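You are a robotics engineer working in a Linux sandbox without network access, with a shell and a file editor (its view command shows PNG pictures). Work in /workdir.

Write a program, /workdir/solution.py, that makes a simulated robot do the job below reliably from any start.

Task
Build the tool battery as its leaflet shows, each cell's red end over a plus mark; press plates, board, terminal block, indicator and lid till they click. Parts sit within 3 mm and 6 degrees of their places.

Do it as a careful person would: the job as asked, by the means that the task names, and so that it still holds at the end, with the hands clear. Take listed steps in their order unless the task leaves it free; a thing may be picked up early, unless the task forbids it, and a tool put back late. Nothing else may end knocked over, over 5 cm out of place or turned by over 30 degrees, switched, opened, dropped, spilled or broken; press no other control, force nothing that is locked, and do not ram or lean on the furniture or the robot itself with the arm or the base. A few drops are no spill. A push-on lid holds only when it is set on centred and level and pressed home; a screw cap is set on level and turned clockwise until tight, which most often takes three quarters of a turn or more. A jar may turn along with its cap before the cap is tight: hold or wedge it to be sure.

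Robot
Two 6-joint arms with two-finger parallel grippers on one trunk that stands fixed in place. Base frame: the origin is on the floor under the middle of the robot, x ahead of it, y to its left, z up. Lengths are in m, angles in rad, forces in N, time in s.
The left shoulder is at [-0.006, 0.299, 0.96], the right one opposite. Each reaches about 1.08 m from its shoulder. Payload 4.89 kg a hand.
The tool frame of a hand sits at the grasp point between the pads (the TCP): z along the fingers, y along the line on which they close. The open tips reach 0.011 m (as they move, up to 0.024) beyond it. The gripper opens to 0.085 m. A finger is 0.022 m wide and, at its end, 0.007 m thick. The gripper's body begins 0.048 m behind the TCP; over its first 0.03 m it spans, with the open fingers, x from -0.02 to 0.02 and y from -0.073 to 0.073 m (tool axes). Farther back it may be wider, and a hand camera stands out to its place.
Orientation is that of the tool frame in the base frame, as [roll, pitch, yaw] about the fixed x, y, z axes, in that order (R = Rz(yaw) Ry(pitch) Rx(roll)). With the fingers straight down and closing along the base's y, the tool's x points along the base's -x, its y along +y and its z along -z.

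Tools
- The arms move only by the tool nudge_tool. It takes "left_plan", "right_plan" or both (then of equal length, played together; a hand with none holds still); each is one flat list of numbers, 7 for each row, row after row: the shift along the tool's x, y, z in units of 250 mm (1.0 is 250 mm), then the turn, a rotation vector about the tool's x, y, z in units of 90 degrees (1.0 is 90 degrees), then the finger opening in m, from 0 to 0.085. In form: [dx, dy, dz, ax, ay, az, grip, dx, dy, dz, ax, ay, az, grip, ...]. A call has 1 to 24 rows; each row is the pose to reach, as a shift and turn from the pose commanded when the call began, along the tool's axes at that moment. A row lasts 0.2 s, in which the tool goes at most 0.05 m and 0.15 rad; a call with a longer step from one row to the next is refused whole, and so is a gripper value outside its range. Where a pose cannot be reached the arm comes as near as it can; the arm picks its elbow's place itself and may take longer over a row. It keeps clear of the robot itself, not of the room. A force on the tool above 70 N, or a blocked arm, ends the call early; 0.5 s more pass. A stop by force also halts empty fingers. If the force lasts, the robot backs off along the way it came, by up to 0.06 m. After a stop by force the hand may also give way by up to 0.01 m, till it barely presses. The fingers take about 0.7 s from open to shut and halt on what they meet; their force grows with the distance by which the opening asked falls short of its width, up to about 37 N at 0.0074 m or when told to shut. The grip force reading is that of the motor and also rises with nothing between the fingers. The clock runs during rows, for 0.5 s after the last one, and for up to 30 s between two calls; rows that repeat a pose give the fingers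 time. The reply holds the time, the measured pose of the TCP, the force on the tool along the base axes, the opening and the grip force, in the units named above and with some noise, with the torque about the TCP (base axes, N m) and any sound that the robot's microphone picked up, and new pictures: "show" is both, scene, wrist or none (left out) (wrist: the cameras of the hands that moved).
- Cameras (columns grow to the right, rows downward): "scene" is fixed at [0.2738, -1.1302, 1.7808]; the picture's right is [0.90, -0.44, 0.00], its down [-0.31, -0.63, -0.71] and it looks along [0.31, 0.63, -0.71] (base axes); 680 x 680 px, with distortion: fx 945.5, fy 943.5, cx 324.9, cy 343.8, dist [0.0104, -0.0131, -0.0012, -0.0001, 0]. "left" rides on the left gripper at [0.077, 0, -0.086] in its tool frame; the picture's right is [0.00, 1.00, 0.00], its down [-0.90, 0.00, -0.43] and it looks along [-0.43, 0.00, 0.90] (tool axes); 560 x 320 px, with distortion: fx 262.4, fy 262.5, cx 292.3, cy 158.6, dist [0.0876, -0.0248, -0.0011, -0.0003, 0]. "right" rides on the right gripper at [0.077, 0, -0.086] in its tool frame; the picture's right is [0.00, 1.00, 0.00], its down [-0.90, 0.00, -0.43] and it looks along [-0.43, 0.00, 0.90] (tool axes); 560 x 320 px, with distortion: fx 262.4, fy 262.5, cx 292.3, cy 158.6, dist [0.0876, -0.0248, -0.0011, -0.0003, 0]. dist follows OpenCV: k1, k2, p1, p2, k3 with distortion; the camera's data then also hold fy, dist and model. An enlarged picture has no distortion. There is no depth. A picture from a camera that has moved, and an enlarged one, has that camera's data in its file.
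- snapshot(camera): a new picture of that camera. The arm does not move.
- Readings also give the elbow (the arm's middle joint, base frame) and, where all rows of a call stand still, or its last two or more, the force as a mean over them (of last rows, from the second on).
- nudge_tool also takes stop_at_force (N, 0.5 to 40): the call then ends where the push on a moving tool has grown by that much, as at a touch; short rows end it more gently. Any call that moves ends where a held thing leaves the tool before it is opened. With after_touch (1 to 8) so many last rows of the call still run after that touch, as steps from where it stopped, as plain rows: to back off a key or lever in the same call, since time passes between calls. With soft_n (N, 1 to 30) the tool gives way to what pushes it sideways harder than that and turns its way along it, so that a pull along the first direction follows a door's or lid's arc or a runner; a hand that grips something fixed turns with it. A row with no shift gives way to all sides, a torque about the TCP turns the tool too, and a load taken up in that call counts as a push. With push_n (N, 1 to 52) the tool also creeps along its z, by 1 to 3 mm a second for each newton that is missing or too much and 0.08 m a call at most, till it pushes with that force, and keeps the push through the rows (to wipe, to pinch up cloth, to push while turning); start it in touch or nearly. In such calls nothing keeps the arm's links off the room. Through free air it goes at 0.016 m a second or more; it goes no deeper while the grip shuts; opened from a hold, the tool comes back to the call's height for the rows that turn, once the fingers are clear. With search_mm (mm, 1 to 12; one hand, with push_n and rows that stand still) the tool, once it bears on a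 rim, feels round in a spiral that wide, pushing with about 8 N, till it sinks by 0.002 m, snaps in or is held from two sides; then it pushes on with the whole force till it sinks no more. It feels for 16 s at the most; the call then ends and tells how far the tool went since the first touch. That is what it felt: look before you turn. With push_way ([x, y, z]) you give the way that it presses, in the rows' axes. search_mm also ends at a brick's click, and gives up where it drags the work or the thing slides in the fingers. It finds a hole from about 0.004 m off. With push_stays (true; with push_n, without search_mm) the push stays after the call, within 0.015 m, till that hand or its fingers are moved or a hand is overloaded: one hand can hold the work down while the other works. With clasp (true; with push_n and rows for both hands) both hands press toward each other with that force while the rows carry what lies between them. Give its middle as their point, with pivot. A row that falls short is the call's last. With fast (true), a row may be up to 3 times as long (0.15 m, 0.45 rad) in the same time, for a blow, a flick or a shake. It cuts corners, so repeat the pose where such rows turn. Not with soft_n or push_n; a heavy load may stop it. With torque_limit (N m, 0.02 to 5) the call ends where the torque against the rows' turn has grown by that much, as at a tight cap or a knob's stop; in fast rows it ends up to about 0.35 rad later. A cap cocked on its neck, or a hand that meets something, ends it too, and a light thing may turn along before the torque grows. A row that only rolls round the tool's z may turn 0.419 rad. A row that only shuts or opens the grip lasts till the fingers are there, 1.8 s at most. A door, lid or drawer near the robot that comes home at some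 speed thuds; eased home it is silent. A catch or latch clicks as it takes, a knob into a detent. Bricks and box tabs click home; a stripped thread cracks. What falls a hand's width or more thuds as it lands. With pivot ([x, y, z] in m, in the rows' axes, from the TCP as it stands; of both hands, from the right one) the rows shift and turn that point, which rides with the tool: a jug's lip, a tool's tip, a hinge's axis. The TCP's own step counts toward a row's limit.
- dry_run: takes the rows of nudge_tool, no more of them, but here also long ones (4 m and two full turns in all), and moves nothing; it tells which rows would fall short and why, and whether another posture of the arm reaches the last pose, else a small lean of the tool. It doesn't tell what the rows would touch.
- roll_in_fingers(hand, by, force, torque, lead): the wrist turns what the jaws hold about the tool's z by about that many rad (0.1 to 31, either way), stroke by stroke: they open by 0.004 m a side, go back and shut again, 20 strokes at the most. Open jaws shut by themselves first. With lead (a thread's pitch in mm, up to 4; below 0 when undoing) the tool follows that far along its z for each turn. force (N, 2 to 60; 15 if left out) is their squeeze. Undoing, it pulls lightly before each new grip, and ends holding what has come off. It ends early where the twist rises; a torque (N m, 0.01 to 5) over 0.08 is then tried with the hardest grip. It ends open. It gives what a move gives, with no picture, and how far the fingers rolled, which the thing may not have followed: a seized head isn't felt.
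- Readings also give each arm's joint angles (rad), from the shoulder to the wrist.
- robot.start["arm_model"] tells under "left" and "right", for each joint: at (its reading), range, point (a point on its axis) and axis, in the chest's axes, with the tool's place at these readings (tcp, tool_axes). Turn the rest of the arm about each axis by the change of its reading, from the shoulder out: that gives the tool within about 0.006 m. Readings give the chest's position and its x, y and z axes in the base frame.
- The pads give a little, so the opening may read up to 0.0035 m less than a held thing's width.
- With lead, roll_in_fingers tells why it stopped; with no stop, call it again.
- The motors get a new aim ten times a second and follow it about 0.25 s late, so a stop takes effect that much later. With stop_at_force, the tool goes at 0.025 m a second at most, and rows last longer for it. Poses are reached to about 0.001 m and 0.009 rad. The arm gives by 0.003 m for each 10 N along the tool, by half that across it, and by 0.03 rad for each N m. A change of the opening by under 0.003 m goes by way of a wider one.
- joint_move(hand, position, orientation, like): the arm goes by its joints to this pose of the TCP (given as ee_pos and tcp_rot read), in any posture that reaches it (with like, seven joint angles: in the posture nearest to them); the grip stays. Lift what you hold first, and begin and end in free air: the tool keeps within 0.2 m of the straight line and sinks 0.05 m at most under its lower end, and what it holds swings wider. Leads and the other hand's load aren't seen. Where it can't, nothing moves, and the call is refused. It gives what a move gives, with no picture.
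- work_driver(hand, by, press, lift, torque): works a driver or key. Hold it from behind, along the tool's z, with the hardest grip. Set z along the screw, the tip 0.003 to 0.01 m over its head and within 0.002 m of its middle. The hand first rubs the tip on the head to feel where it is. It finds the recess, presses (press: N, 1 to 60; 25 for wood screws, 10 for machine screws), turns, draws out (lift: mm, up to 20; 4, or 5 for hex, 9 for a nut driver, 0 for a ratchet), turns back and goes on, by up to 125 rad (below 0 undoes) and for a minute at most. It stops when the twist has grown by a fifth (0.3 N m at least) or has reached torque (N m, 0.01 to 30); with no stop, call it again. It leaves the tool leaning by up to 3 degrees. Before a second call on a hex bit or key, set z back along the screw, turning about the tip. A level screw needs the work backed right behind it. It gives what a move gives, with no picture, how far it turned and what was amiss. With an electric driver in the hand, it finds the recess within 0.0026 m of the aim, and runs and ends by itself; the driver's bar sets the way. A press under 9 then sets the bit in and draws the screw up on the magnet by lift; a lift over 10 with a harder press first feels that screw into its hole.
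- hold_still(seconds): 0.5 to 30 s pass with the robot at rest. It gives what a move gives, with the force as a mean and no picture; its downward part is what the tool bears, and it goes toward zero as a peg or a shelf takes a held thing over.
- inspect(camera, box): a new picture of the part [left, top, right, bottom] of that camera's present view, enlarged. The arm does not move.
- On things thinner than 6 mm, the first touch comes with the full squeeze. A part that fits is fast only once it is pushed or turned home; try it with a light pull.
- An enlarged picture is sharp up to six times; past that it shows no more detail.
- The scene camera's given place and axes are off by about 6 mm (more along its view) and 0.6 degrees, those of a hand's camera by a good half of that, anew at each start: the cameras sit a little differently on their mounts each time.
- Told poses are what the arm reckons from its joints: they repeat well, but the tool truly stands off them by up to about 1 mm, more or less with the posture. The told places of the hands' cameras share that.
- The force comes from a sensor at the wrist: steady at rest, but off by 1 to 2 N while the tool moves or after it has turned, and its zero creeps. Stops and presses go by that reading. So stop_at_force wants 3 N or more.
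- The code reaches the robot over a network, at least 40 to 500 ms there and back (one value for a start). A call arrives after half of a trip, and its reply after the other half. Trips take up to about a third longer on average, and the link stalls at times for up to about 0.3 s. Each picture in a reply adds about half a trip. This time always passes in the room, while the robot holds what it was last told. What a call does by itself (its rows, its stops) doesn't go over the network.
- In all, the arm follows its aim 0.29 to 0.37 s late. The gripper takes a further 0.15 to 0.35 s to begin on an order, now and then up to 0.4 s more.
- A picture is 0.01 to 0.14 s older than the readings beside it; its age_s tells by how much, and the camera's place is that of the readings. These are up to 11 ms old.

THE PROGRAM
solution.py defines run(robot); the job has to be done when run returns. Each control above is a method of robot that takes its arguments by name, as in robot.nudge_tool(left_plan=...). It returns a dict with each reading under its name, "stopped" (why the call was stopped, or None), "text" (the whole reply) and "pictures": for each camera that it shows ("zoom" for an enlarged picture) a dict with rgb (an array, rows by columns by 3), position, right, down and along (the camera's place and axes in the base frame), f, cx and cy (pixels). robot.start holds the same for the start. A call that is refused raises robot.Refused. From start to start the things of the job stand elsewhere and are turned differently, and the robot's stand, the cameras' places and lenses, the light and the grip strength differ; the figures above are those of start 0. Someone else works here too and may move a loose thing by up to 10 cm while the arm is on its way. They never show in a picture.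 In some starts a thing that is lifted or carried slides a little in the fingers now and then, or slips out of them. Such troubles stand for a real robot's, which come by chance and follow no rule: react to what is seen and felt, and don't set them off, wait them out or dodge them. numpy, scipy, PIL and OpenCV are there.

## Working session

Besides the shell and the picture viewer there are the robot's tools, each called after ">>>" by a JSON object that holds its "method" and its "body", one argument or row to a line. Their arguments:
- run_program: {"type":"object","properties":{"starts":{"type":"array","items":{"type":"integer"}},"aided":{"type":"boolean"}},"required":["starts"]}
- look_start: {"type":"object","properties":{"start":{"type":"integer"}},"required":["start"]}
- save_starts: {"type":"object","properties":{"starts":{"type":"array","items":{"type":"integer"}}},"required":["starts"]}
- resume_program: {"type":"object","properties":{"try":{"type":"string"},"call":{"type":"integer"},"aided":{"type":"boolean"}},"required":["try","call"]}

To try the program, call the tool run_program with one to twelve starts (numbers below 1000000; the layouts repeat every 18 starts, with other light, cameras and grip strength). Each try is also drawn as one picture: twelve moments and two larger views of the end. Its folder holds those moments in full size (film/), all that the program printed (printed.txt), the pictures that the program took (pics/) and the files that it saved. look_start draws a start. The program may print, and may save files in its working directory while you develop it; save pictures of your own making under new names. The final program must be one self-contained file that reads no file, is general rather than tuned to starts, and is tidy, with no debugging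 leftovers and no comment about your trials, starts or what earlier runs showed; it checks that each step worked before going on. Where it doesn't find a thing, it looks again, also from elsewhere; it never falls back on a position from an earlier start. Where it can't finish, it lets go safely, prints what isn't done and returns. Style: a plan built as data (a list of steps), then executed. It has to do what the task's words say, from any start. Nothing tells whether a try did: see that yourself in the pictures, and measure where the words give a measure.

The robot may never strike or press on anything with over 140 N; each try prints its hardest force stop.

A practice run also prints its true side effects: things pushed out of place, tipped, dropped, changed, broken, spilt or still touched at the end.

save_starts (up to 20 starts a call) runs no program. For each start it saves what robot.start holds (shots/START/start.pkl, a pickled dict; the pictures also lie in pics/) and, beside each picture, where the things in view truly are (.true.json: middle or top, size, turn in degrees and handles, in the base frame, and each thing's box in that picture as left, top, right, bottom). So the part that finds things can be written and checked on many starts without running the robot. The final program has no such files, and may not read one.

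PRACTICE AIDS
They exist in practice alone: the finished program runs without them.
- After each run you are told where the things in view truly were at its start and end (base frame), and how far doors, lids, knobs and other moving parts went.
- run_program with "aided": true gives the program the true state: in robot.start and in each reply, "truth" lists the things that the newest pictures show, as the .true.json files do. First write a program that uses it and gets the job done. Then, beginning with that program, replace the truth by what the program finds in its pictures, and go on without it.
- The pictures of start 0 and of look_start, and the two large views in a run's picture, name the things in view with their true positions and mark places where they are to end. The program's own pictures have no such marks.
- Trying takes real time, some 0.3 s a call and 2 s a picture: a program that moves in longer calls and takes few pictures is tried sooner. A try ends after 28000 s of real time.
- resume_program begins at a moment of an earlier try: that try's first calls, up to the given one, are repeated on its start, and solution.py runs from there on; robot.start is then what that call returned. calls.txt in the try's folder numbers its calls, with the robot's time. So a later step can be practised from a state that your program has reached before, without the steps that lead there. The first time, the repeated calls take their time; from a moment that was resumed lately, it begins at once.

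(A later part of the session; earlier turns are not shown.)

```bash
cd /workdir; d=$(ls -d runs/* | tail -1); cut -c1-600 $d/printed.txt | grep -v '^left_\|^chest'; cat $d/calls.txt | cut -c1-200; ls $d/pics
```

```text
time: 3.4
right_ee_pos: [0.78, -0.3005, 1.0006]
right_tcp_rot: [-3.141, -0.001, 3.14]
right_ft_force: [-0.3, -0.3, -0.3]
right_moment: [0.06, -0.04, 0.02]
right_finger_gap: 0.0852
right_grip_force: 0.1
right_joint angles: [-0.021, 0.579, 0.0, 1.178, 1.756, 1.571, -0.019]
right_elbow: [0.2931, -0.418, 1.3161]
right joints allow a turn about the tool's z of: [2.967, -2.967]
[('black pack shell', [0.785, -0.179, 0.751]), ('teal cell', [0.669, 0.066, 0.755]), ('teal cell', [0.664, 0.03, 0.755]), ('teal cell', [0.66, -0.006, 0.755]), ('teal cell', [0.656, -0.042, 0.755]), ('teal cell', [0.651, -0.077, 0.755]), ('teal cell', [0.666, -0.422, 0.755]), ('teal cell', [0.66, -0.457, 0.755]), ('teal cell', [0.654, -0.493, 0.755]), ('teal cell', [0.649, -0.528, 0.755]), ('teal cell', [0.643, -0.564, 0.755]), ('ribbed cell spacer', [1.035, 0.062, 0.748]), ('black cell cover', [0.786, -0.502, 0.749]), ('orange release catch', [0.877, -0.19, 0.752]), ('red contact plate', [0.8
1.02 times; it has an f, cx and cy of its own 4.359466791152954 dict_keys(['stopped', 'text', '1.02 times; it has an f, cx and cy of its own', 'truth', 'pictures'])
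{'position': array([ 0.7037, -0.3005,  1.0863]), 'right': array([ 8.e-04,  1.e+00, -3.e-04]), 'down': array([ 9.043e-01, -6.000e-04,  4.269e-01]), 'along': array([ 4.269e-01, -7.000e-04, -9.043e-01]), 'f': 268.3, 'cx': 283.7, 'cy': 157.4, 'age_s': 0.027, 'rgb': (318, 560, 3)}
1.02 times; it has an f, cx and cy of its own 5.208798885345459 dict_keys(['stopped', 'text', '1.02 times; it has an f, cx and cy of its own', 'truth', 'pictures'])
{'position': array([ 0.7037, -0.3004,  1.0862]), 'right': array([ 7.e-04,  1.e+00, -5.e-04]), 'down': array([ 9.043e-01, -4.000e-04,  4.269e-01]), 'along': array([ 4.269e-01, -7.000e-04, -9.043e-01]), 'f': 268.3, 'cx': 283.7, 'cy': 157.4, 'age_s': 0.036, 'rgb': (318, 560, 3)}
2.04 times; it has an f, cx and cy of its own 5.905796527862549 dict_keys(['stopped', 'text', '2.04 times; it has an f, cx and cy of its own', 'truth', 'pictures'])
{'position': array([ 0.7037, -0.3003,  1.0862]), 'right': array([ 6.e-04,  1.e+00, -5.e-04]), 'down': array([ 9.043e-01, -4.000e-04,  4.269e-01]), 'along': array([ 4.269e-01, -7.000e-04, -9.043e-01]), 'f': 536.6, 'cx': 303.4, 'cy': 315.1, 'age_s': 0.026, 'rgb': (318, 560, 3)}
1.02 times; it has an f, cx and cy of its own 6.55142879486084 dict_keys(['stopped', 'text', '1.02 times; it has an f, cx and cy of its own', 'truth', 'pictures'])
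{'position': array([ 0.7037, -0.3003,  1.0862]), 'right': array([ 6.e-04,  1.e+00, -5.e-04]), 'down': array([ 9.043e-01, -4.000e-04,  4.269e-01]), 'along': array([ 4.269e-01, -8.000e-04, -9.043e-01]), 'f': 268.4, 'cx': 283.9, 'cy': 157.4, 'age_s': 0.049, 'rgb': (318, 560, 3)}
time: 7.1
right_ee_pos: [0.9209, -0.5482, 0.8785]
right_tcp_rot: [-3.141, -0.001, 3.14]
right_ft_force: [0.0, -0.3, 0.0]
right_moment: [0.04, -0.02, 0.03]
right_finger_gap: 0.0852
right_grip_force: 0.0
right_joint angles: [-0.302, 1.061, 0.0, 0.627, 1.688, 1.571, -0.302]
right_elbow: [0.4161, -0.5241, 1.1669]
right joints allow a turn about the tool's z of: [3.316, -2.618]
[{'name': 'black pack shell', 'centre': [0.785, -0.179, 0.751], 'size': [0.122, 0.084, 0.022], 'yaw': -92.0, 'tilt': 0, 'foot_top_z': [0.74, 0.762]}, {'name': 'teal cell', 'centre': [0.669, 0.066, 0.755], 'size': [0.018, 0.018, 0.065], 'yaw': -97.0, 'tilt': 90, 'foot_top_z': [0.746, 0.764]}, {'name': 'teal cell', 'centre': [0.664, 0.03, 0.755], 'size': [0.018, 0.018, 0.065], 'yaw': -97.0, 'tilt': 90, 'foot_top_z': [0.746, 0.764]}, {'name': 'teal cell', 'centre': [0.66, -0.006, 0.755], 'size': [0.018, 0.018, 0.065], 'yaw': -97.0, 'tilt': 90, 'foot_top_z': [0.746, 0.764]}, {'name': 'teal cell', 
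{'stopped': None, 'text': 'right hand would fall short: row 1, 2 (row 1: joint 3 at its end (1 is at the shoulder); short by 0.008 m and 0.0 rad; no clear posture reaches the last pose from here; it does with the tool turned by [0.0, -0.524, 0.0] rad about the base axes)', 'right hand would fall short': 'row 1, 2 (row 1: joint 3 at its end (1 is at the shoulder); short by 0.008 m and 0.0 rad; no clear posture reaches the last pose from here; it does with the tool turned by [0.0, -0.524, 0.0] rad about the base axes)', 'truth': [{'name': 'black pack shell', 'centre': [0.785, -0.179, 0.751], 'si
1 3.4 s nudge_tool
2 3.5 s inspect
3 3.8 s inspect
4 3.9 s inspect
5 4.0 s inspect
6 7.1 s nudge_tool
7 7.2 s dry_run
000_left.json
000_left.png
000_right.json
000_right.png
000_scene.json
000_scene.png
001_right.json
001_right.png
002_zoom.json
002_zoom.png
003_zoom.json
003_zoom.png
004_zoom.json
004_zoom.png
005_zoom.json
005_zoom.png
006_right.json
006_right.png
```

```bash
cd /workdir; cat > dev/base1.py <<'E'
import numpy as np, cv2, pickle, time
from scipy.spatial.transform import Rotation as Rot
def pose(p,R):
    T=np.eye(4);T[:3,:3]=R;T[:3,3]=p;return T
def rz(a): return Rot.from_euler('z',a).as_matrix()
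def down(yaw): return rz(yaw)@np.diag([-1.,1,-1])
def unit(v): v=np.array(v,float); return v/np.linalg.norm(v)
inv=np.linalg.inv
def campose(pic): return pose(pic['position'],np.column_stack([pic['right'],pic['down'],pic['along']]))
class Arm:
    def __init__(s,robot,side):
        s.r=robot;s.side=side;s.last=robot.start;s.grip=min(.085,robot.start[side+'_finger_gap'])
        s.sg=1 if side=='right' else -1; s.B=np.array([.06,-.42*s.sg,.96])
        s.X=pose([.077,0,-.086],np.column_stack([[0,1,0],[-.9035,0,-.4286],[-.4286,0,.9035]]))
    @property
    def T(s): return pose(s.last[s.side+'_ee_pos'],Rot.from_euler('xyz',s.last[s.side+'_tcp_rot']).as_matrix())
    def wrist(s,p,z):
        W=p-.2422*z-s.B; rho=np.hypot(*W[:2]); ph=np.arctan2(W[1],W[0])-s.sg*np.arcsin(.134/rho)
        u=np.array([np.cos(ph),np.sin(ph),0]);n=np.array([-u[1],u[0],0]);a=unit(np.cross(z,n))
        P=W-.0998*a
        return a,np.hypot(P@u,P[2]),P[2]+.96
    def ik(s,T):
        a,D,h=s.wrist(T[:3,3],T[:3,2])
        return D,np.arctan2(np.cross(a,-T[:3,0])@T[:3,2],-a@T[:3,0]),h
    def make(s,p,z,roll):
        z=unit(z);a=s.wrist(p,z)[0];x=-(a*np.cos(roll)+np.cross(z,a)*np.sin(roll))
        return pose(p,np.column_stack([x,np.cross(z,x),z]))
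    def move(s,T,grip=None,step=.04,hold=0,**kw):
        if grip is not None: s.grip=grip
        A=s.T;r0,r1=s.ik(A)[1],s.ik(T)[1]
        d=np.linalg.norm(A[:3,3]-T[:3,3])
        n=int(max(d/step,(abs(r1-r0)+np.arccos(min(1,A[:3,2]@T[:3,2]))+d/.6)/.13))+1
        P=[s.make(A[:3,3]*(1-k)+T[:3,3]*k,A[:3,2]*(1-k)+T[:3,2]*k,r0*(1-k)+r1*k) for k in np.arange(1,n+1)/n]+[T]*hold
        while P:
            I=inv(s.T);rows=[]
            for Q in P[:24]:
                D=I@Q;rows+=[*(D[:3,3]/.25),*(Rot.from_matrix(D[:3,:3]).as_rotvec()/(np.pi/2)),s.grip]
            P=P[24:]
            s.last=s.r.nudge_tool(**{s.side+'_plan':[float(x) for x in rows]},**kw)
            if s.last['stopped']: print('STOP',s.last['stopped']);break
        return s.last
    def go(s,T,**kw):
        s.move(T,**kw); return s.move(T)
    def viewpose(s,c,az,el,d,yaw):
        v=-np.array([np.cos(el)*np.cos(az),np.cos(el)*np.sin(az),np.sin(el)])
        ray=s.X[:3,:3]@unit([0,-.22,1]); R0=down(yaw); r0=R0@ray
        w=np.cross(r0,v);R=Rot.from_rotvec(unit(w)*np.arctan2(np.linalg.norm(w),r0@v)).as_matrix()@R0
        return pose(c-v*d-R@s.X[:3,3],R)
    def zoom(s,c,rad):
        q=inv(s.T@s.X)@[*c,1];u,v=292+262*q[0]/q[2],158+262*q[1]/q[2];h=max(262*rad/q[2],27)
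        return s.r.inspect(camera=s.side,box=[int(max(0,u-h*1.7)),int(max(0,v-h)),int(min(560,u+h*1.7)),int(min(320,v+h))])['pictures']['zoom']
def ground(pic,u,v,z):
    d=pic['along']+pic['right']*(u-pic['cx'])/pic['f']+pic['down']*(v-pic['cy'])/pic['f']
    return pic['position']+d*(z-pic['position'][2])/d[2]
E
cat dev/base1.py > solution.py; cat >> solution.py <<'E'
def run(robot):
    a=Arm(robot,'right'); l=Arm(robot,'left'); l.move(pose([.5,.35,1.1],down(0)))
    sc=robot.start['pictures']['scene']
    tr=robot.start['truth']
    P={t['name'].split()[-1]:np.array(t['centre']) for t in tr}
    P['plate']=(np.array(tr[-1]['centre'])+tr[-2]['centre'])/2
    if abs(sc['f']-869.5)<1: px=dict(board=(228,365,.745),lid=(467,400,.765),ind=(258,432,.75),term=(332,418,.75))
    else: px=dict(board=(248,435,.745),lid=(578,375,.765),ind=(350,447,.75),term=(428,377,.75))
    for k,v in px.items(): P[k]=ground(sc,*v)
    rad=dict(shell=.07,cell=.05,spacer=.065,cover=.068,catch=.025,plate=.07,board=.043,lid=.075,ind=.025,term=.025)
    out=[]
    r=np.radians
    for az,el,yaw in [(180,89,0),(180,40,0),(120,42,-60),(90,65,-90),(20,80,-150),(-120,42,60),(-90,65,90),(-30,70,150)]:
        for k,c in P.items():
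            T=a.viewpose(c,r(az),r(el),.24,r(yaw)); D,roll,h=a.ik(T)
            if D>.81 or abs(roll)>2.9 or T[2,3]<.83 or h<.92: print('skip',k,az,el,round(D,2),round(roll,2),round(T[2,3],2),round(h,2));continue
            a.move(T)
            out.append(dict(name=k,c=c,az=az,el=el,T=a.T,pic=a.zoom(c,rad[k])))
    pickle.dump(out,open('views.pkl','wb'))
    print(len(out))
E
```

```text
(no output)
```

>>> {"method": "run_program", "body": {
  "starts": [3,10],
  "aided": true
}}

```text
start 3: the program ran to its end; ended at 218 s after 140 calls; force stops 0; side effects: none; picture: runs/004_start3/film.png
truly, at the start (base frame, m): black pack shell middle [0.872, -0.301, 0.751], turned -175.0 degrees; teal cell middle [0.646, 0.096, 0.755], turned -84.0 degrees; teal cell middle [0.65, 0.061, 0.755], turned -84.0 degrees; teal cell middle [0.654, 0.025, 0.755], turned -84.0 degrees; teal cell middle [0.658, -0.011, 0.755], turned -84.0 degrees; teal cell middle [0.661, -0.047, 0.755], turned -84.0 degrees; teal cell middle [0.666, -0.405, 0.755], turned -101.0 degrees; teal cell middle [0.659, -0.441, 0.755], turned -101.0 degrees; teal cell middle [0.653, -0.476, 0.755], turned -101.0 degrees; teal cell middle [0.646, -0.512, 0.755], turned -101.0 degrees; teal cell middle [0.639, -0.547, 0.755], turned -101.0 degrees; ribbed cell spacer middle [0.783, -0.129, 0.748], turned -44.0 degrees; black cell cover middle [0.889, -0.498, 0.749], turned 9.0 degrees; orange release catch middle [0.703, -0.261, 0.752], turned -148.0 degrees; red contact plate middle [0.758, 0.041, 0.765], turned -74.0 degrees; blue contact plate middle [0.797, 0.052, 0.765], turned -74.0 degrees
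truly, at the end (base frame, m): black pack shell middle [0.872, -0.301, 0.751], turned -175.0 degrees; teal cell middle [0.646, 0.096, 0.755], turned -84.0 degrees; teal cell middle [0.65, 0.061, 0.755], turned -84.0 degrees; teal cell middle [0.654, 0.025, 0.755], turned -84.0 degrees; teal cell middle [0.658, -0.011, 0.755], turned -84.0 degrees; teal cell middle [0.661, -0.047, 0.755], turned -84.0 degrees; teal cell middle [0.666, -0.405, 0.755], turned -101.0 degrees; teal cell middle [0.659, -0.441, 0.755], turned -101.0 degrees; teal cell middle [0.653, -0.476, 0.755], turned -101.0 degrees; teal cell middle [0.646, -0.512, 0.755], turned -101.0 degrees; teal cell middle [0.639, -0.547, 0.755], turned -101.0 degrees; ribbed cell spacer middle [0.783, -0.129, 0.748], turned -44.0 degrees; black cell cover middle [0.889, -0.498, 0.749], turned 9.0 degrees; orange release catch middle [0.703, -0.261, 0.752], turned -148.0 degrees; red contact plate middle [0.758, 0.041, 0.765], turned -74.0 degrees; blue contact plate middle [0.797, 0.052, 0.765], turned -74.0 degrees
skip shell 180 89 0.84 -0.02 0.89 1.15
skip cover 180 89 0.85 -0.22 0.89 1.15
skip plate 180 89 0.86 0.37 0.9 1.16
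skip lid 180 89 0.98 -0.22 0.9 1.16
skip term 180 89 0.84 -0.12 0.89 1.15
skip lid 90 65 0.87 1.38 0.91 1.15
skip plate 20 80 0.72 3.03 0.91 1.15
skip lid 20 80 0.85 2.34 0.91 1.15
skip lid -90 65 0.89 -1.88 0.91 1.16
skip cell -30 70 0.54 -3.07 0.9 1.16
skip lid -30 70 0.91 -2.87 0.91 1.17
69

start 10: the program ran to its end; ended at 224 s after 138 calls; force stops 0; side effects: none; picture: runs/004_start10/film.png
truly, at the start (base frame, m): black pack shell middle [0.888, -0.271, 0.751], turned 174.0 degrees; teal cell middle [0.698, 0.013, 0.755], turned -93.0 degrees; teal cell middle [0.696, -0.023, 0.755], turned -93.0 degrees; teal cell middle [0.694, -0.059, 0.755], turned -93.0 degrees; teal cell middle [0.692, -0.095, 0.755], turned -93.0 degrees; teal cell middle [0.691, -0.131, 0.755], turned -93.0 degrees; teal cell middle [0.707, -0.42, 0.755], turned -89.0 degrees; teal cell middle [0.708, -0.456, 0.755], turned -89.0 degrees; teal cell middle [0.708, -0.492, 0.755], turned -89.0 degrees; teal cell middle [0.709, -0.528, 0.755], turned -89.0 degrees; teal cell middle [0.709, -0.564, 0.755], turned -89.0 degrees; ribbed cell spacer middle [0.968, -0.073, 0.748], turned -85.0 degrees; black cell cover middle [0.842, -0.613, 0.749], turned 139.0 degrees; orange release catch middle [0.665, -0.258, 0.752], turned -167.0 degrees; red contact plate middle [0.81, -0.07, 0.765], turned -100.0 degrees; blue contact plate middle [0.85, -0.077, 0.765], turned -100.0 degrees
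truly, at the end (base frame, m): black pack shell middle [0.888, -0.271, 0.751], turned 174.0 degrees; teal cell middle [0.698, 0.013, 0.755], turned -93.0 degrees; teal cell middle [0.696, -0.023, 0.755], turned -93.0 degrees; teal cell middle [0.694, -0.059, 0.755], turned -93.0 degrees; teal cell middle [0.692, -0.095, 0.755], turned -93.0 degrees; teal cell middle [0.691, -0.131, 0.755], turned -93.0 degrees; teal cell middle [0.707, -0.42, 0.755], turned -89.0 degrees; teal cell middle [0.708, -0.456, 0.755], turned -89.0 degrees; teal cell middle [0.708, -0.492, 0.755], turned -89.0 degrees; teal cell middle [0.709, -0.528, 0.755], turned -89.0 degrees; teal cell middle [0.709, -0.564, 0.755], turned -89.0 degrees; ribbed cell spacer middle [0.968, -0.073, 0.748], turned -85.0 degrees; black cell cover middle [0.842, -0.613, 0.749], turned 139.0 degrees; orange release catch middle [0.665, -0.258, 0.752], turned -167.0 degrees; red contact plate middle [0.81, -0.07, 0.765], turned -100.0 degrees; blue contact plate middle [0.85, -0.077, 0.765], turned -100.0 degrees
skip shell 180 89 0.86 0.02 0.89 1.15
skip spacer 180 89 0.98 0.2 0.89 1.15
skip cover 180 89 0.82 -0.36 0.89 1.15
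skip plate 180 89 0.86 0.23 0.9 1.16
skip lid 180 89 0.88 -0.18 0.9 1.16
skip spacer 120 42 0.86 1.47 0.88 1.07
skip spacer 90 65 0.9 1.86 0.9 1.14
skip spacer 20 80 0.84 2.83 0.89 1.13
skip spacer -90 65 0.86 -1.4 0.9 1.13
skip cell -30 70 0.61 -3.04 0.9 1.16
skip spacer -30 70 0.9 -2.41 0.9 1.15
skip cover -30 70 0.74 -3.03 0.9 1.15
68
```

```bash
cd /workdir; ls runs runs/*start3
```

```text
runs:
002_start0
003_start0
004_start10
004_start3

runs/004_start3:
calls.txt
film
film.png
pics
printed.txt
solution.py
views.pkl
```

```bash
cd /workdir; cat > dev/u.py <<'E'
import cv2,numpy as np,pickle
def sheet(ims,name,cols=3,gamma=1.0,scale=1):
    h=max(i.shape[0] for i in ims);w=max(i.shape[1] for i in ims)
    rows=(len(ims)+cols-1)//cols
    S=np.zeros((rows*h,cols*w,3),np.uint8)
    for k,i in enumerate(ims):
        if i.ndim==2:i=np.dstack([i]*3)
        S[k//cols*h:k//cols*h+i.shape[0],k%cols*w:k%cols*w+i.shape[1]]=i
    if gamma!=1:S=(255*(S/255.)**gamma).astype(np.uint8)
    if scale!=1:S=cv2.resize(S,None,fx=scale,fy=scale,interpolation=cv2.INTER_AREA if scale<1 else cv2.INTER_CUBIC)
    cv2.imwrite('/workdir/pics/'+name+'.png',S[...,::-1])
E
cd dev; python3 -c "
from u import *
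V=pickle.load(open('../runs/004_start3/views.pkl','rb'))
sheet([v['pic']['rgb'] for v in V if v['name']=='shell'][:6]+[v['pic']['rgb'] for v in V if v['name']=='plate'][:3]+[v['pic']['rgb'] for v in V if v['name']=='spacer'][:3],'a',gamma=.7)
"
```

```text
(no output)
```

View /workdir/pics/a.png

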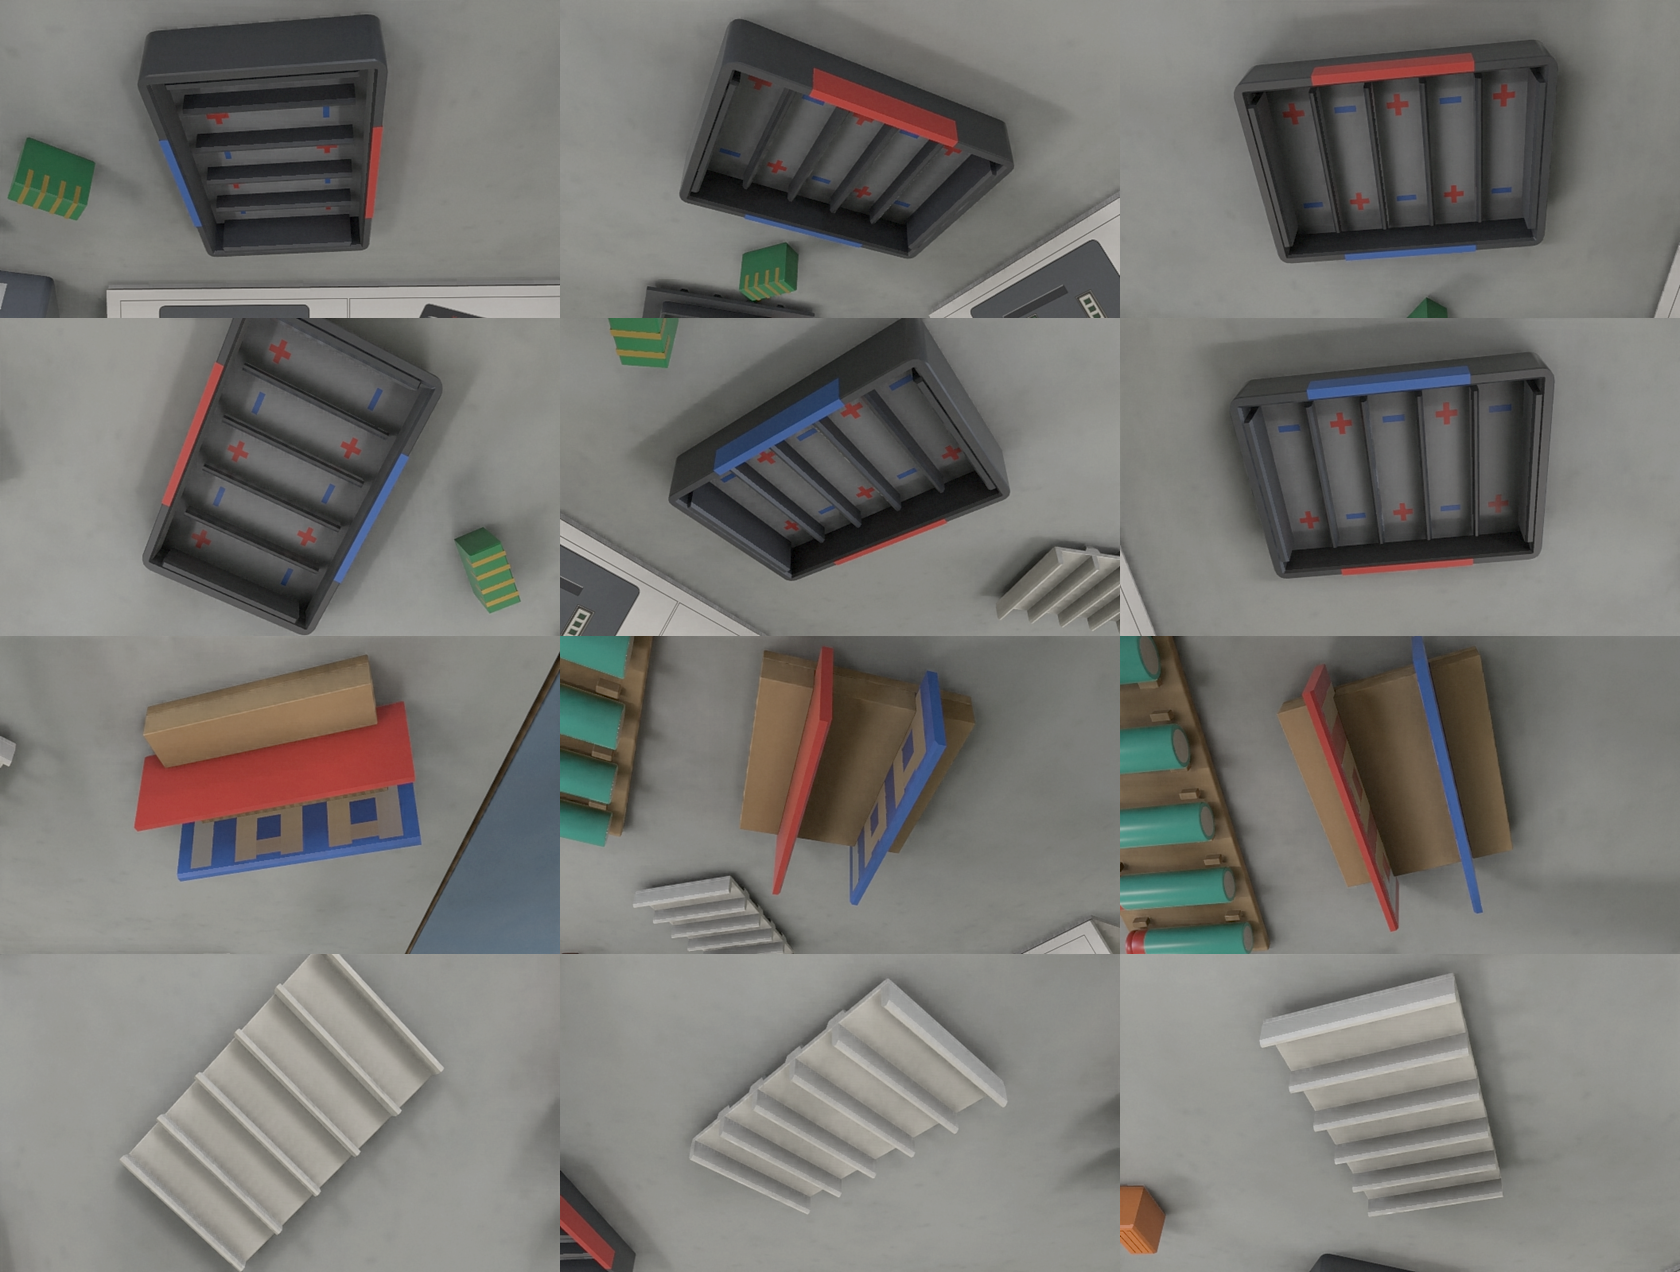

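```bash
cd /workdir/dev; cat > meas.py <<'E'
from u import *
from base1 import *
from scipy.optimize import least_squares
def se3(v): return pose(v[:3],Rot.from_rotvec(v[3:]).as_matrix())
def flat(x,y,a,z=.74): return pose([x,y,z],rz(a))
def ap(T,P): return P@T[:3,:3].T+T[:3,3]
def rect(x0,x1,y0,y1,z,t=0): return [((x0+t,y0,z),(x1-t,y0,z)),((x0+t,y1,z),(x1-t,y1,z)),((x0,y0+t,z),(x0,y1-t,z)),((x1,y0+t,z),(x1,y1-t,z))]
def posts(x0,x1,y0,y1,z0,z1): return [((x,y,z0),(x,y,z1)) for x in(x0,x1) for y in(y0,y1)]
def sample(segs,ns=None,step=2):
    S=np.array(segs,float)
    if ns is None: ns=[max(1,int(np.linalg.norm(b-a)/step)) for a,b in S]
    P=np.vstack([a+(b-a)*((np.arange(n)+.5)/n)[:,None] for (a,b),n in zip(S,ns)])
    D=np.vstack([[unit(b-a)]*n for (a,b),n in zip(S,ns)])
    return P/1000,D,ns
def hidden(P,eye,boxes):
    B=np.array(boxes,float)/1000;lo=B[:,0::2]+2e-4;hi=B[:,1::2]-2e-4
    d=eye-P;d[abs(d)<1e-9]=1e-9
    t0=(lo[None]-P[:,None])/d[:,None];t1=(hi[None]-P[:,None])/d[:,None]
    a=np.minimum(t0,t1).max(2);b=np.maximum(t0,t1).min(2)
    return ((a<b)&(b>0)&(a<1)).any(1)
def proj(pic,E,P):
    q=ap(inv(campose(pic)@E),P);return q[...,:2]/q[...,2:]*pic['f']+[pic['cx']+OFF[0],pic['cy']+OFF[1]]
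OFF=[0,0]
def prep(pic):
    if 'L' not in pic: pic['L']=cv2.GaussianBlur(np.sqrt(pic['rgb'].astype(np.float32)+5),(0,0),.8)
    return pic['L']
def match(pic,E,T,P,D,boxes,R):
    eye=ap(inv(T),(campose(pic)@E)[:3,3]);idx=np.where(~hidden(P,eye,boxes))[0]
    uv=proj(pic,E,ap(T,P[idx]));t=proj(pic,E,ap(T,P[idx]+D[idx]*.001))-uv
    t/=np.linalg.norm(t,axis=1)[:,None];n=t[:,::-1]*[1,-1]
    s=np.arange(-R-1,R+1.01,.5)
    pr=0
    for k in(-1.5,0,1.5):
        m=(uv[:,None]+n[:,None]*s[None,:,None]+k*t[:,None]).astype(np.float32)
        pr=pr+cv2.remap(prep(pic),m[...,0],m[...,1],cv2.INTER_LINEAR,borderMode=cv2.BORDER_REPLICATE)/3
    g=np.linalg.norm(pr[:,2:]-pr[:,:-2],axis=2);s=s[1:-1]
    pk=(g[:,1:-1]>=g[:,2:])&(g[:,1:-1]>g[:,:-2])
    sc=g[:,1:-1]*pk*np.exp(-.5*(s[1:-1]/(R*.7))**2);j=sc.argmax(1)+1;i=np.arange(len(j))
    a,b,c=g[i,j-1],g[i,j],g[i,j+1]
    off=s[j]+.25*(a-c)/np.minimum(a-2*b+c,-1e-6)
    ok=(sc.max(1)>.15)&(uv[:,0]>3)&(uv[:,1]>3)&(uv[:,0]<556)&(uv[:,1]<314)
    return idx[ok],(uv+n*off[:,None])[ok],n[ok],np.minimum(b[ok],1)**.5
def ortho(pic,E,T,z,hx,hy,s=5,plane='z'):
    X,Y=np.meshgrid(np.arange(-hx*s,hx*s+1)/s,-np.arange(-hy*s,hy*s+1)/s)
    P={'z':np.dstack([X,Y,0*X+z]),'y':np.dstack([X,0*X+z,Y+hy-5]),'x':np.dstack([0*X+z,X,Y+hy-5])}[plane]/1000
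    m=proj(pic,E,ap(T,P)).astype(np.float32)
    im=cv2.remap(pic['rgb'],m[...,0],m[...,1],cv2.INTER_CUBIC)
    im=(255*np.clip(im/np.percentile(im,99.5),0,1)**.75).astype(np.uint8)
    for x in range(-hx//5*5,hx+1,5):
        u=int((x+hx)*s);cv2.line(im,(u,0),(u,8 if x%10 else 14),(255,255,0),1)
        if x%10==0:cv2.putText(im,str(x),(u-8,26),0,.35,(255,0,255),1)
    o=0 if plane=='z' else hy-5
    for y in range(-100,100,5):
        v=int((hy-y+o)*s);cv2.line(im,(0,v),(8 if y%10 else 14,v),(255,255,0),1)
        if y%10==0:cv2.putText(im,str(y),(15,v+4),0,.35,(255,0,255),1)
    return im
def draw(pic,E,T,segs,boxes):
    P,D,_=sample(segs,step=1.5);eye=ap(inv(T),(campose(pic)@E)[:3,3]);P=P[~hidden(P,eye,boxes)]
    im=(255*(pic['rgb']/255.)**.7).astype(np.uint8)
    for u,v in np.round(proj(pic,E,ap(T,P))).astype(int):
        if 0<=u<560 and 0<=v<318: im[v,u]=(255,255,0)
    return im
def ba(V,objs,models,par,free,e,Rs,freeE=True):
    names=list(objs)
    for R in Rs:
        M=[];NS={}
        for k in names:
            segs,boxes=models[k](par);P,D,NS[k]=sample(segs)
            for v in V:
                if v['name']==k.rstrip('12'): M.append((k,v['pic'],*match(v['pic'],se3(e),flat(*objs[k]),P,D,boxes,R)))
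        def res(x,split=False):
            p=dict(par);p.update(zip(free,x[6+3*len(names):]*1000));E=se3(x[:6] if freeE else e)
            W={k:ap(flat(*x[6+3*i:9+3*i]),sample(models[k](p)[0],NS[k])[0]) for i,k in enumerate(names)}
            r=[((proj(pic,E,W[k][idx])-uv)*n).sum(1)*w for k,pic,idx,uv,n,w in M]
            return r if split else np.concatenate(r+[(x[6+3*len(names):]-x0[6+3*len(names):])*300])
        x0=np.r_[e,np.ravel([objs[k] for k in names]),[par[f]/1000 for f in free]]
        s=least_squares(res,x0,loss='cauchy',f_scale=max(.4,R/5),x_scale=1e-3,max_nfev=8);x=s.x
        if freeE:e=x[:6]
        for i,k in enumerate(names):objs[k]=x[6+3*i:9+3*i]
        par.update(zip(free,x[6+3*len(names):]*1000))
    print('med px',np.median(abs(s.fun)).round(2),len(s.fun),'e',(e*1000).round(2),{k:(np.array(o)*[1000,1000,57.3]).round(1).tolist() for k,o in objs.items()},{f:round(float(par[f]),2) for f in free})
    return e
E
cat > m1.py <<'E'
from meas import *
r=np.radians
def shell(p):
    X,Y,H=p['sx'],p['sy'],p['sh']
    return rect(-X,X,-Y,Y,H,6)+rect(-X,X,-Y,Y,0,6),[(-X,X,-Y,Y,0,H)]
def plate(p):
    X,Y,H=p['px'],p['py'],p['ph']
    return rect(-X,X,-Y,Y,H)+posts(-X,X,-Y,Y,20,H),[(-X,X,-Y,Y,0,H)]
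par=dict(sx=61,sy=42,sh=22,px=56,py=2,ph=44)
out={}
for st,objs in [(3,dict(shell=[.872,-.301,r(-175)],plate1=[.758,.041,r(-74)],plate2=[.797,.052,r(-74)])),(10,dict(shell=[.888,-.271,r(174)],plate1=[.81,-.07,r(-100)],plate2=[.85,-.077,r(-100)]))]:
    V=pickle.load(open(f'../runs/004_start{st}/views.pkl','rb'))
    ms=dict(shell=shell,plate1=plate,plate2=plate)
    e=ba(V,objs,ms,par,[],np.zeros(6),[20,14,10,7,5,3])
    e=ba(V,objs,ms,dict(par),list(par),e,[3,2])
    out[st]=(e,objs)
pickle.dump(out,open('cal.pkl','wb'))
V=pickle.load(open(f'../runs/004_start3/views.pkl','rb'));e,objs=out[3]
S=[v for v in V if v['name']=='shell'];T=flat(*objs['shell'])
sheet([ortho(S[i]['pic'],se3(e),T,z,70,50,6) for i,z in [(2,22),(5,22),(2,3),(0,12)]],'a',2)
E
python3 m1.py
```

```text
med px 0.6 3222 e [ -1.19  -3.09  -1.57 -10.21   9.44  -7.39] {'shell': [876.8, -302.2, -174.3], 'plate1': [760.2, 40.0, -73.6], 'plate2': [798.9, 51.3, -73.6]} {}
med px 0.4 3393 e [ -2.29   4.27 -35.06 -10.2   12.9   -7.89] {'shell': [877.1, -302.4, -174.1], 'plate1': [757.7, 39.2, -73.4], 'plate2': [801.8, 52.2, -73.4]} {'sx': 69.33, 'sy': 48.05, 'sh': 24.62, 'px': 63.92, 'py': 2.25, 'ph': 46.7}
med px 0.48 3475 e [ 0.69 -2.54 -6.06 -2.41 -1.12  1.39] {'shell': [891.4, -271.7, 173.7], 'plate1': [809.9, -70.3, -100.0], 'plate2': [849.5, -77.3, -100.1]} {}
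med px 0.26 3381 e [  0.82   1.62 -22.68   0.1   -1.72   3.79] {'shell': [891.7, -271.8, 173.5], 'plate1': [808.7, -70.0, -100.2], 'plate2': [850.9, -77.6, -100.2]} {'sx': 65.19, 'sy': 45.11, 'sh': 23.14, 'px': 59.92, 'py': 2.23, 'ph': 45.17}
```

View /workdir/pics/a.png

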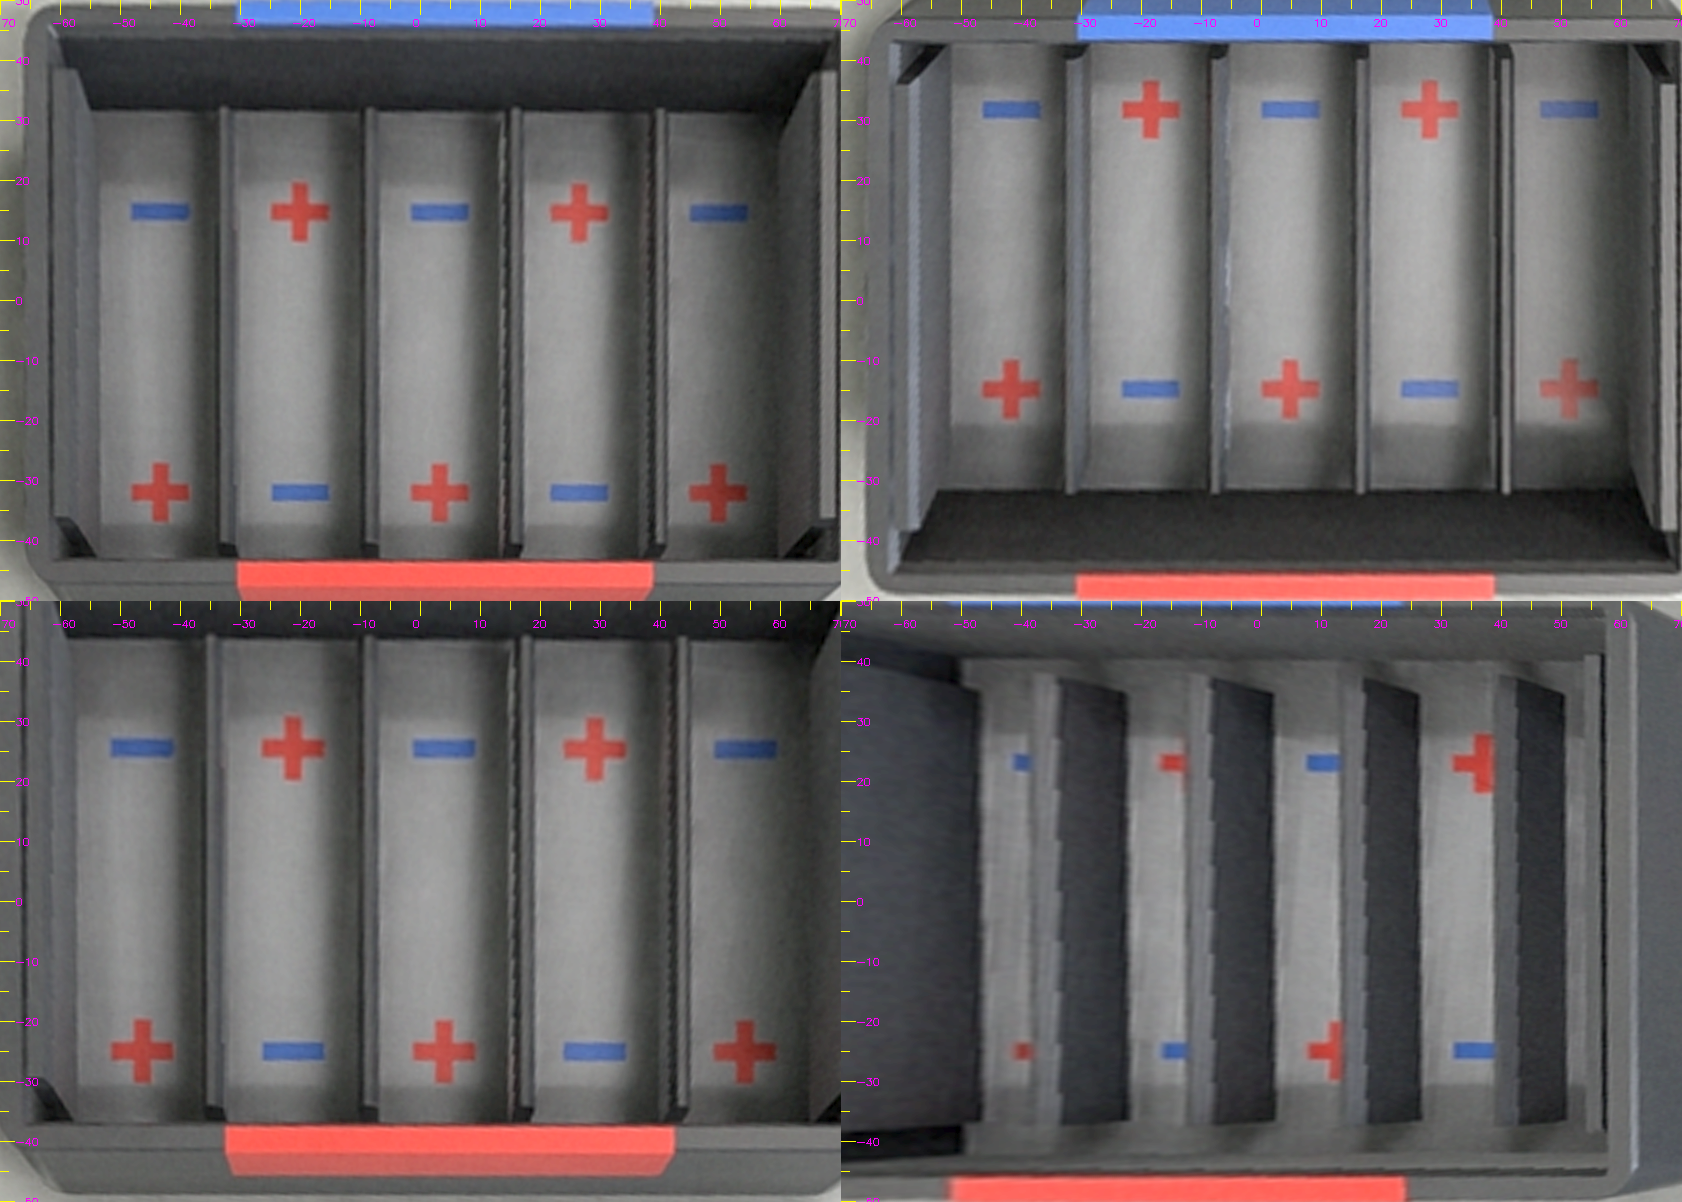

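```bash
cd /workdir/dev; cat > m1.py <<'E'
from meas import *
r=np.radians
def shell(p):
    X,Y,H=p['sx'],p['sy'],22
    S=rect(-X,X,-Y,Y,H,6)+rect(-X,X,-Y,Y,0,6)
    for s in(-1,1):
        S+=rect(-p['bx'],p['bx'],s*p['by0'],s*p['by1'],p['bh'])+[((-30,s*p['by1'],p['bz']),(30,s*p['by1'],p['bz']))]
        for i in range(-2,3):
            x,y,a,b=i*p['pitch'],s*p['my'],p['ma'],p['mb']
            if (i%2==0)==(s<0):
                for sx in(-1,1):
                    S+=[((x+sx*a,y-1,p['mz']),(x+sx*a,y+1,p['mz'])),((x-1,y+sx*a,p['mz']),(x+1,y+sx*a,p['mz']))]
                    for sy in(-1,1): S+=[((x+sx*2,y+sy*b,p['mz']),(x+sx*4,y+sy*b,p['mz'])),((x+sx*b,y+sy*2,p['mz']),(x+sx*b,y+sy*4,p['mz']))]
            else: S+=rect(x-a,x+a,y-b,y+b,p['mz'])
    B=[(-X,X,-Y,Y,0,2),(-X,X,-Y,-38.3,0,H-.3),(-X,X,38.3,Y,0,H-.3),(-X,-54,-Y,Y,0,H-.3),(54,X,-Y,Y,0,H-.3)]+[(x-1.5,x+1.5,-32,32,0,12) for x in(-33,-11,11,33)]
    return S,B
def plate(p):
    X,Y,H=p['px'],p['py'],p['ph']
    return rect(-X,X,-Y,Y,H)+posts(-X,X,-Y,Y,20,H),[(-X,X,-Y,Y,0,H)]
par=dict(sx=61,sy=42,px=56,py=2,ph=44,bx=30.5,by0=38,by1=42,bh=22,bz=15,pitch=22,my=22,ma=4.5,mb=1.3,mz=3)
if __name__=='__main__':
  out={}
  for st,objs in [(3,dict(shell=[.872,-.301,r(-175)],plate1=[.758,.041,r(-74)],plate2=[.797,.052,r(-74)])),(10,dict(shell=[.888,-.271,r(174)],plate1=[.81,-.07,r(-100)],plate2=[.85,-.077,r(-100)]))]:
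    V=pickle.load(open(f'../runs/004_start{st}/views.pkl','rb'))
    ms=dict(shell=shell,plate1=plate,plate2=plate)
    e=ba(V,{k:objs[k] for k in('plate1','plate2')},ms,par,[],np.zeros(6),[20,14,10,7,5,3])
    e=ba(V,objs,ms,par,[],e,[7,5,5,3])
    for o in (-.5,.5,0):
      OFF[:]=o,o
      e=ba(V,objs,ms,dict(par),[k for k in par if k not in('px',)],e,[3,2])
    out[st]=(e,objs)
  pickle.dump(out,open('cal.pkl','wb'))
  V=pickle.load(open(f'../runs/004_start3/views.pkl','rb'));e,objs=out[3]
  S=[v for v in V if v['name']=='shell'];T=flat(*objs['shell'])
  sheet([ortho(S[i]['pic'],se3(e),T,z,70,50,5) for i,z in [(2,22),(3,22),(2,3),(0,12)]],'a',2)
E
python3 m1.py
```

```text
med px 0.48 1767 e [-1.39 -1.28 -1.1  -3.32 10.45 -8.05] {'plate1': [760.3, 40.0, -73.5], 'plate2': [798.8, 51.3, -73.6]} {}
med px 0.59 4976 e [-1.21 -1.12 -0.7  -0.92  9.17 -4.9 ] {'shell': [873.4, -302.6, -174.4], 'plate1': [760.2, 40.0, -73.7], 'plate2': [798.8, 51.3, -73.7]} {}
med px 0.35 4868 e [-0.01 -1.93 -1.05 -4.87  2.08  0.3 ] {'shell': [873.3, -302.6, -174.8], 'plate1': [760.2, 40.2, -74.1], 'plate2': [798.9, 51.2, -74.2]} {'sx': 60.81, 'sy': 41.88, 'py': 1.93, 'ph': 44.09, 'bx': 30.12, 'by0': 38.56, 'by1': 42.2, 'bh': 22.52, 'bz': 12.21, 'pitch': 21.94, 'my': 21.96, 'ma': 4.51, 'mb': 1.26, 'mz': 4.17}
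med px 0.35 4715 e [ 0.52 -2.08 -1.23 -7.36  0.56  4.82] {'shell': [873.2, -302.6, -175.1], 'plate1': [760.2, 40.2, -74.4], 'plate2': [798.9, 51.0, -74.5]} {'sx': 60.81, 'sy': 41.88, 'py': 1.98, 'ph': 43.91, 'bx': 30.12, 'by0': 38.58, 'by1': 42.2, 'bh': 22.5, 'bz': 15.16, 'pitch': 21.95, 'my': 21.97, 'ma': 4.51, 'mb': 1.26, 'mz': 4.16}
med px 0.35 4708 e [ 0.7  -2.14 -1.22 -6.73 -1.35  5.85] {'shell': [873.2, -302.6, -175.2], 'plate1': [760.1, 40.3, -74.5], 'plate2': [798.9, 51.0, -74.5]} {'sx': 60.84, 'sy': 41.88, 'py': 2.0, 'ph': 43.81, 'bx': 30.12, 'by0': 38.6, 'by1': 42.21, 'bh': 22.49, 'bz': 14.76, 'pitch': 21.95, 'my': 21.98, 'ma': 4.52, 'mb': 1.26, 'mz': 4.14}
med px 0.45 2044 e [ 2.04 -0.97 -5.76  3.66 -7.53  4.45] {'plate1': [809.9, -70.1, -100.4], 'plate2': [849.4, -77.4, -100.4]} {}
med px 0.51 5207 e [ 0.04 -0.81 -4.99  6.    2.37 -1.49] {'shell': [888.0, -271.3, 173.9], 'plate1': [809.9, -70.3, -99.8], 'plate2': [849.4, -77.1, -99.8]} {}
med px 0.33 5184 e [ 0.1  -1.39 -6.02  3.17  1.4  -2.51] {'shell': [888.0, -271.4, 173.9], 'plate1': [810.0, -70.4, -99.8], 'plate2': [849.5, -77.2, -99.8]} {'sx': 61.19, 'sy': 42.13, 'py': 2.12, 'ph': 43.78, 'bx': 30.21, 'by0': 38.7, 'by1': 42.32, 'bh': 22.51, 'bz': 12.24, 'pitch': 22.07, 'my': 22.04, 'ma': 4.57, 'mb': 1.31, 'mz': 3.81}
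med px 0.33 5068 e [ 0.39 -1.87 -6.03 -0.28  2.17 -3.68] {'shell': [887.9, -271.3, 174.0], 'plate1': [810.0, -70.5, -99.8], 'plate2': [849.5, -77.2, -99.8]} {'sx': 61.01, 'sy': 42.13, 'py': 2.1, 'ph': 43.73, 'bx': 30.26, 'by0': 38.7, 'by1': 42.29, 'bh': 22.41, 'bz': 11.52, 'pitch': 22.08, 'my': 22.03, 'ma': 4.59, 'mb': 1.31, 'mz': 3.81}
med px 0.31 5002 e [ 0.01 -1.88 -6.1   0.32  3.27 -5.36] {'shell': [888.0, -271.4, 174.1], 'plate1': [810.0, -70.5, -99.6], 'plate2': [849.5, -77.1, -99.6]} {'sx': 61.17, 'sy': 42.13, 'py': 2.15, 'ph': 43.72, 'bx': 30.22, 'by0': 38.72, 'by1': 42.29, 'bh': 22.47, 'bz': 16.95, 'pitch': 22.06, 'my': 22.05, 'ma': 4.57, 'mb': 1.32, 'mz': 3.81}
```

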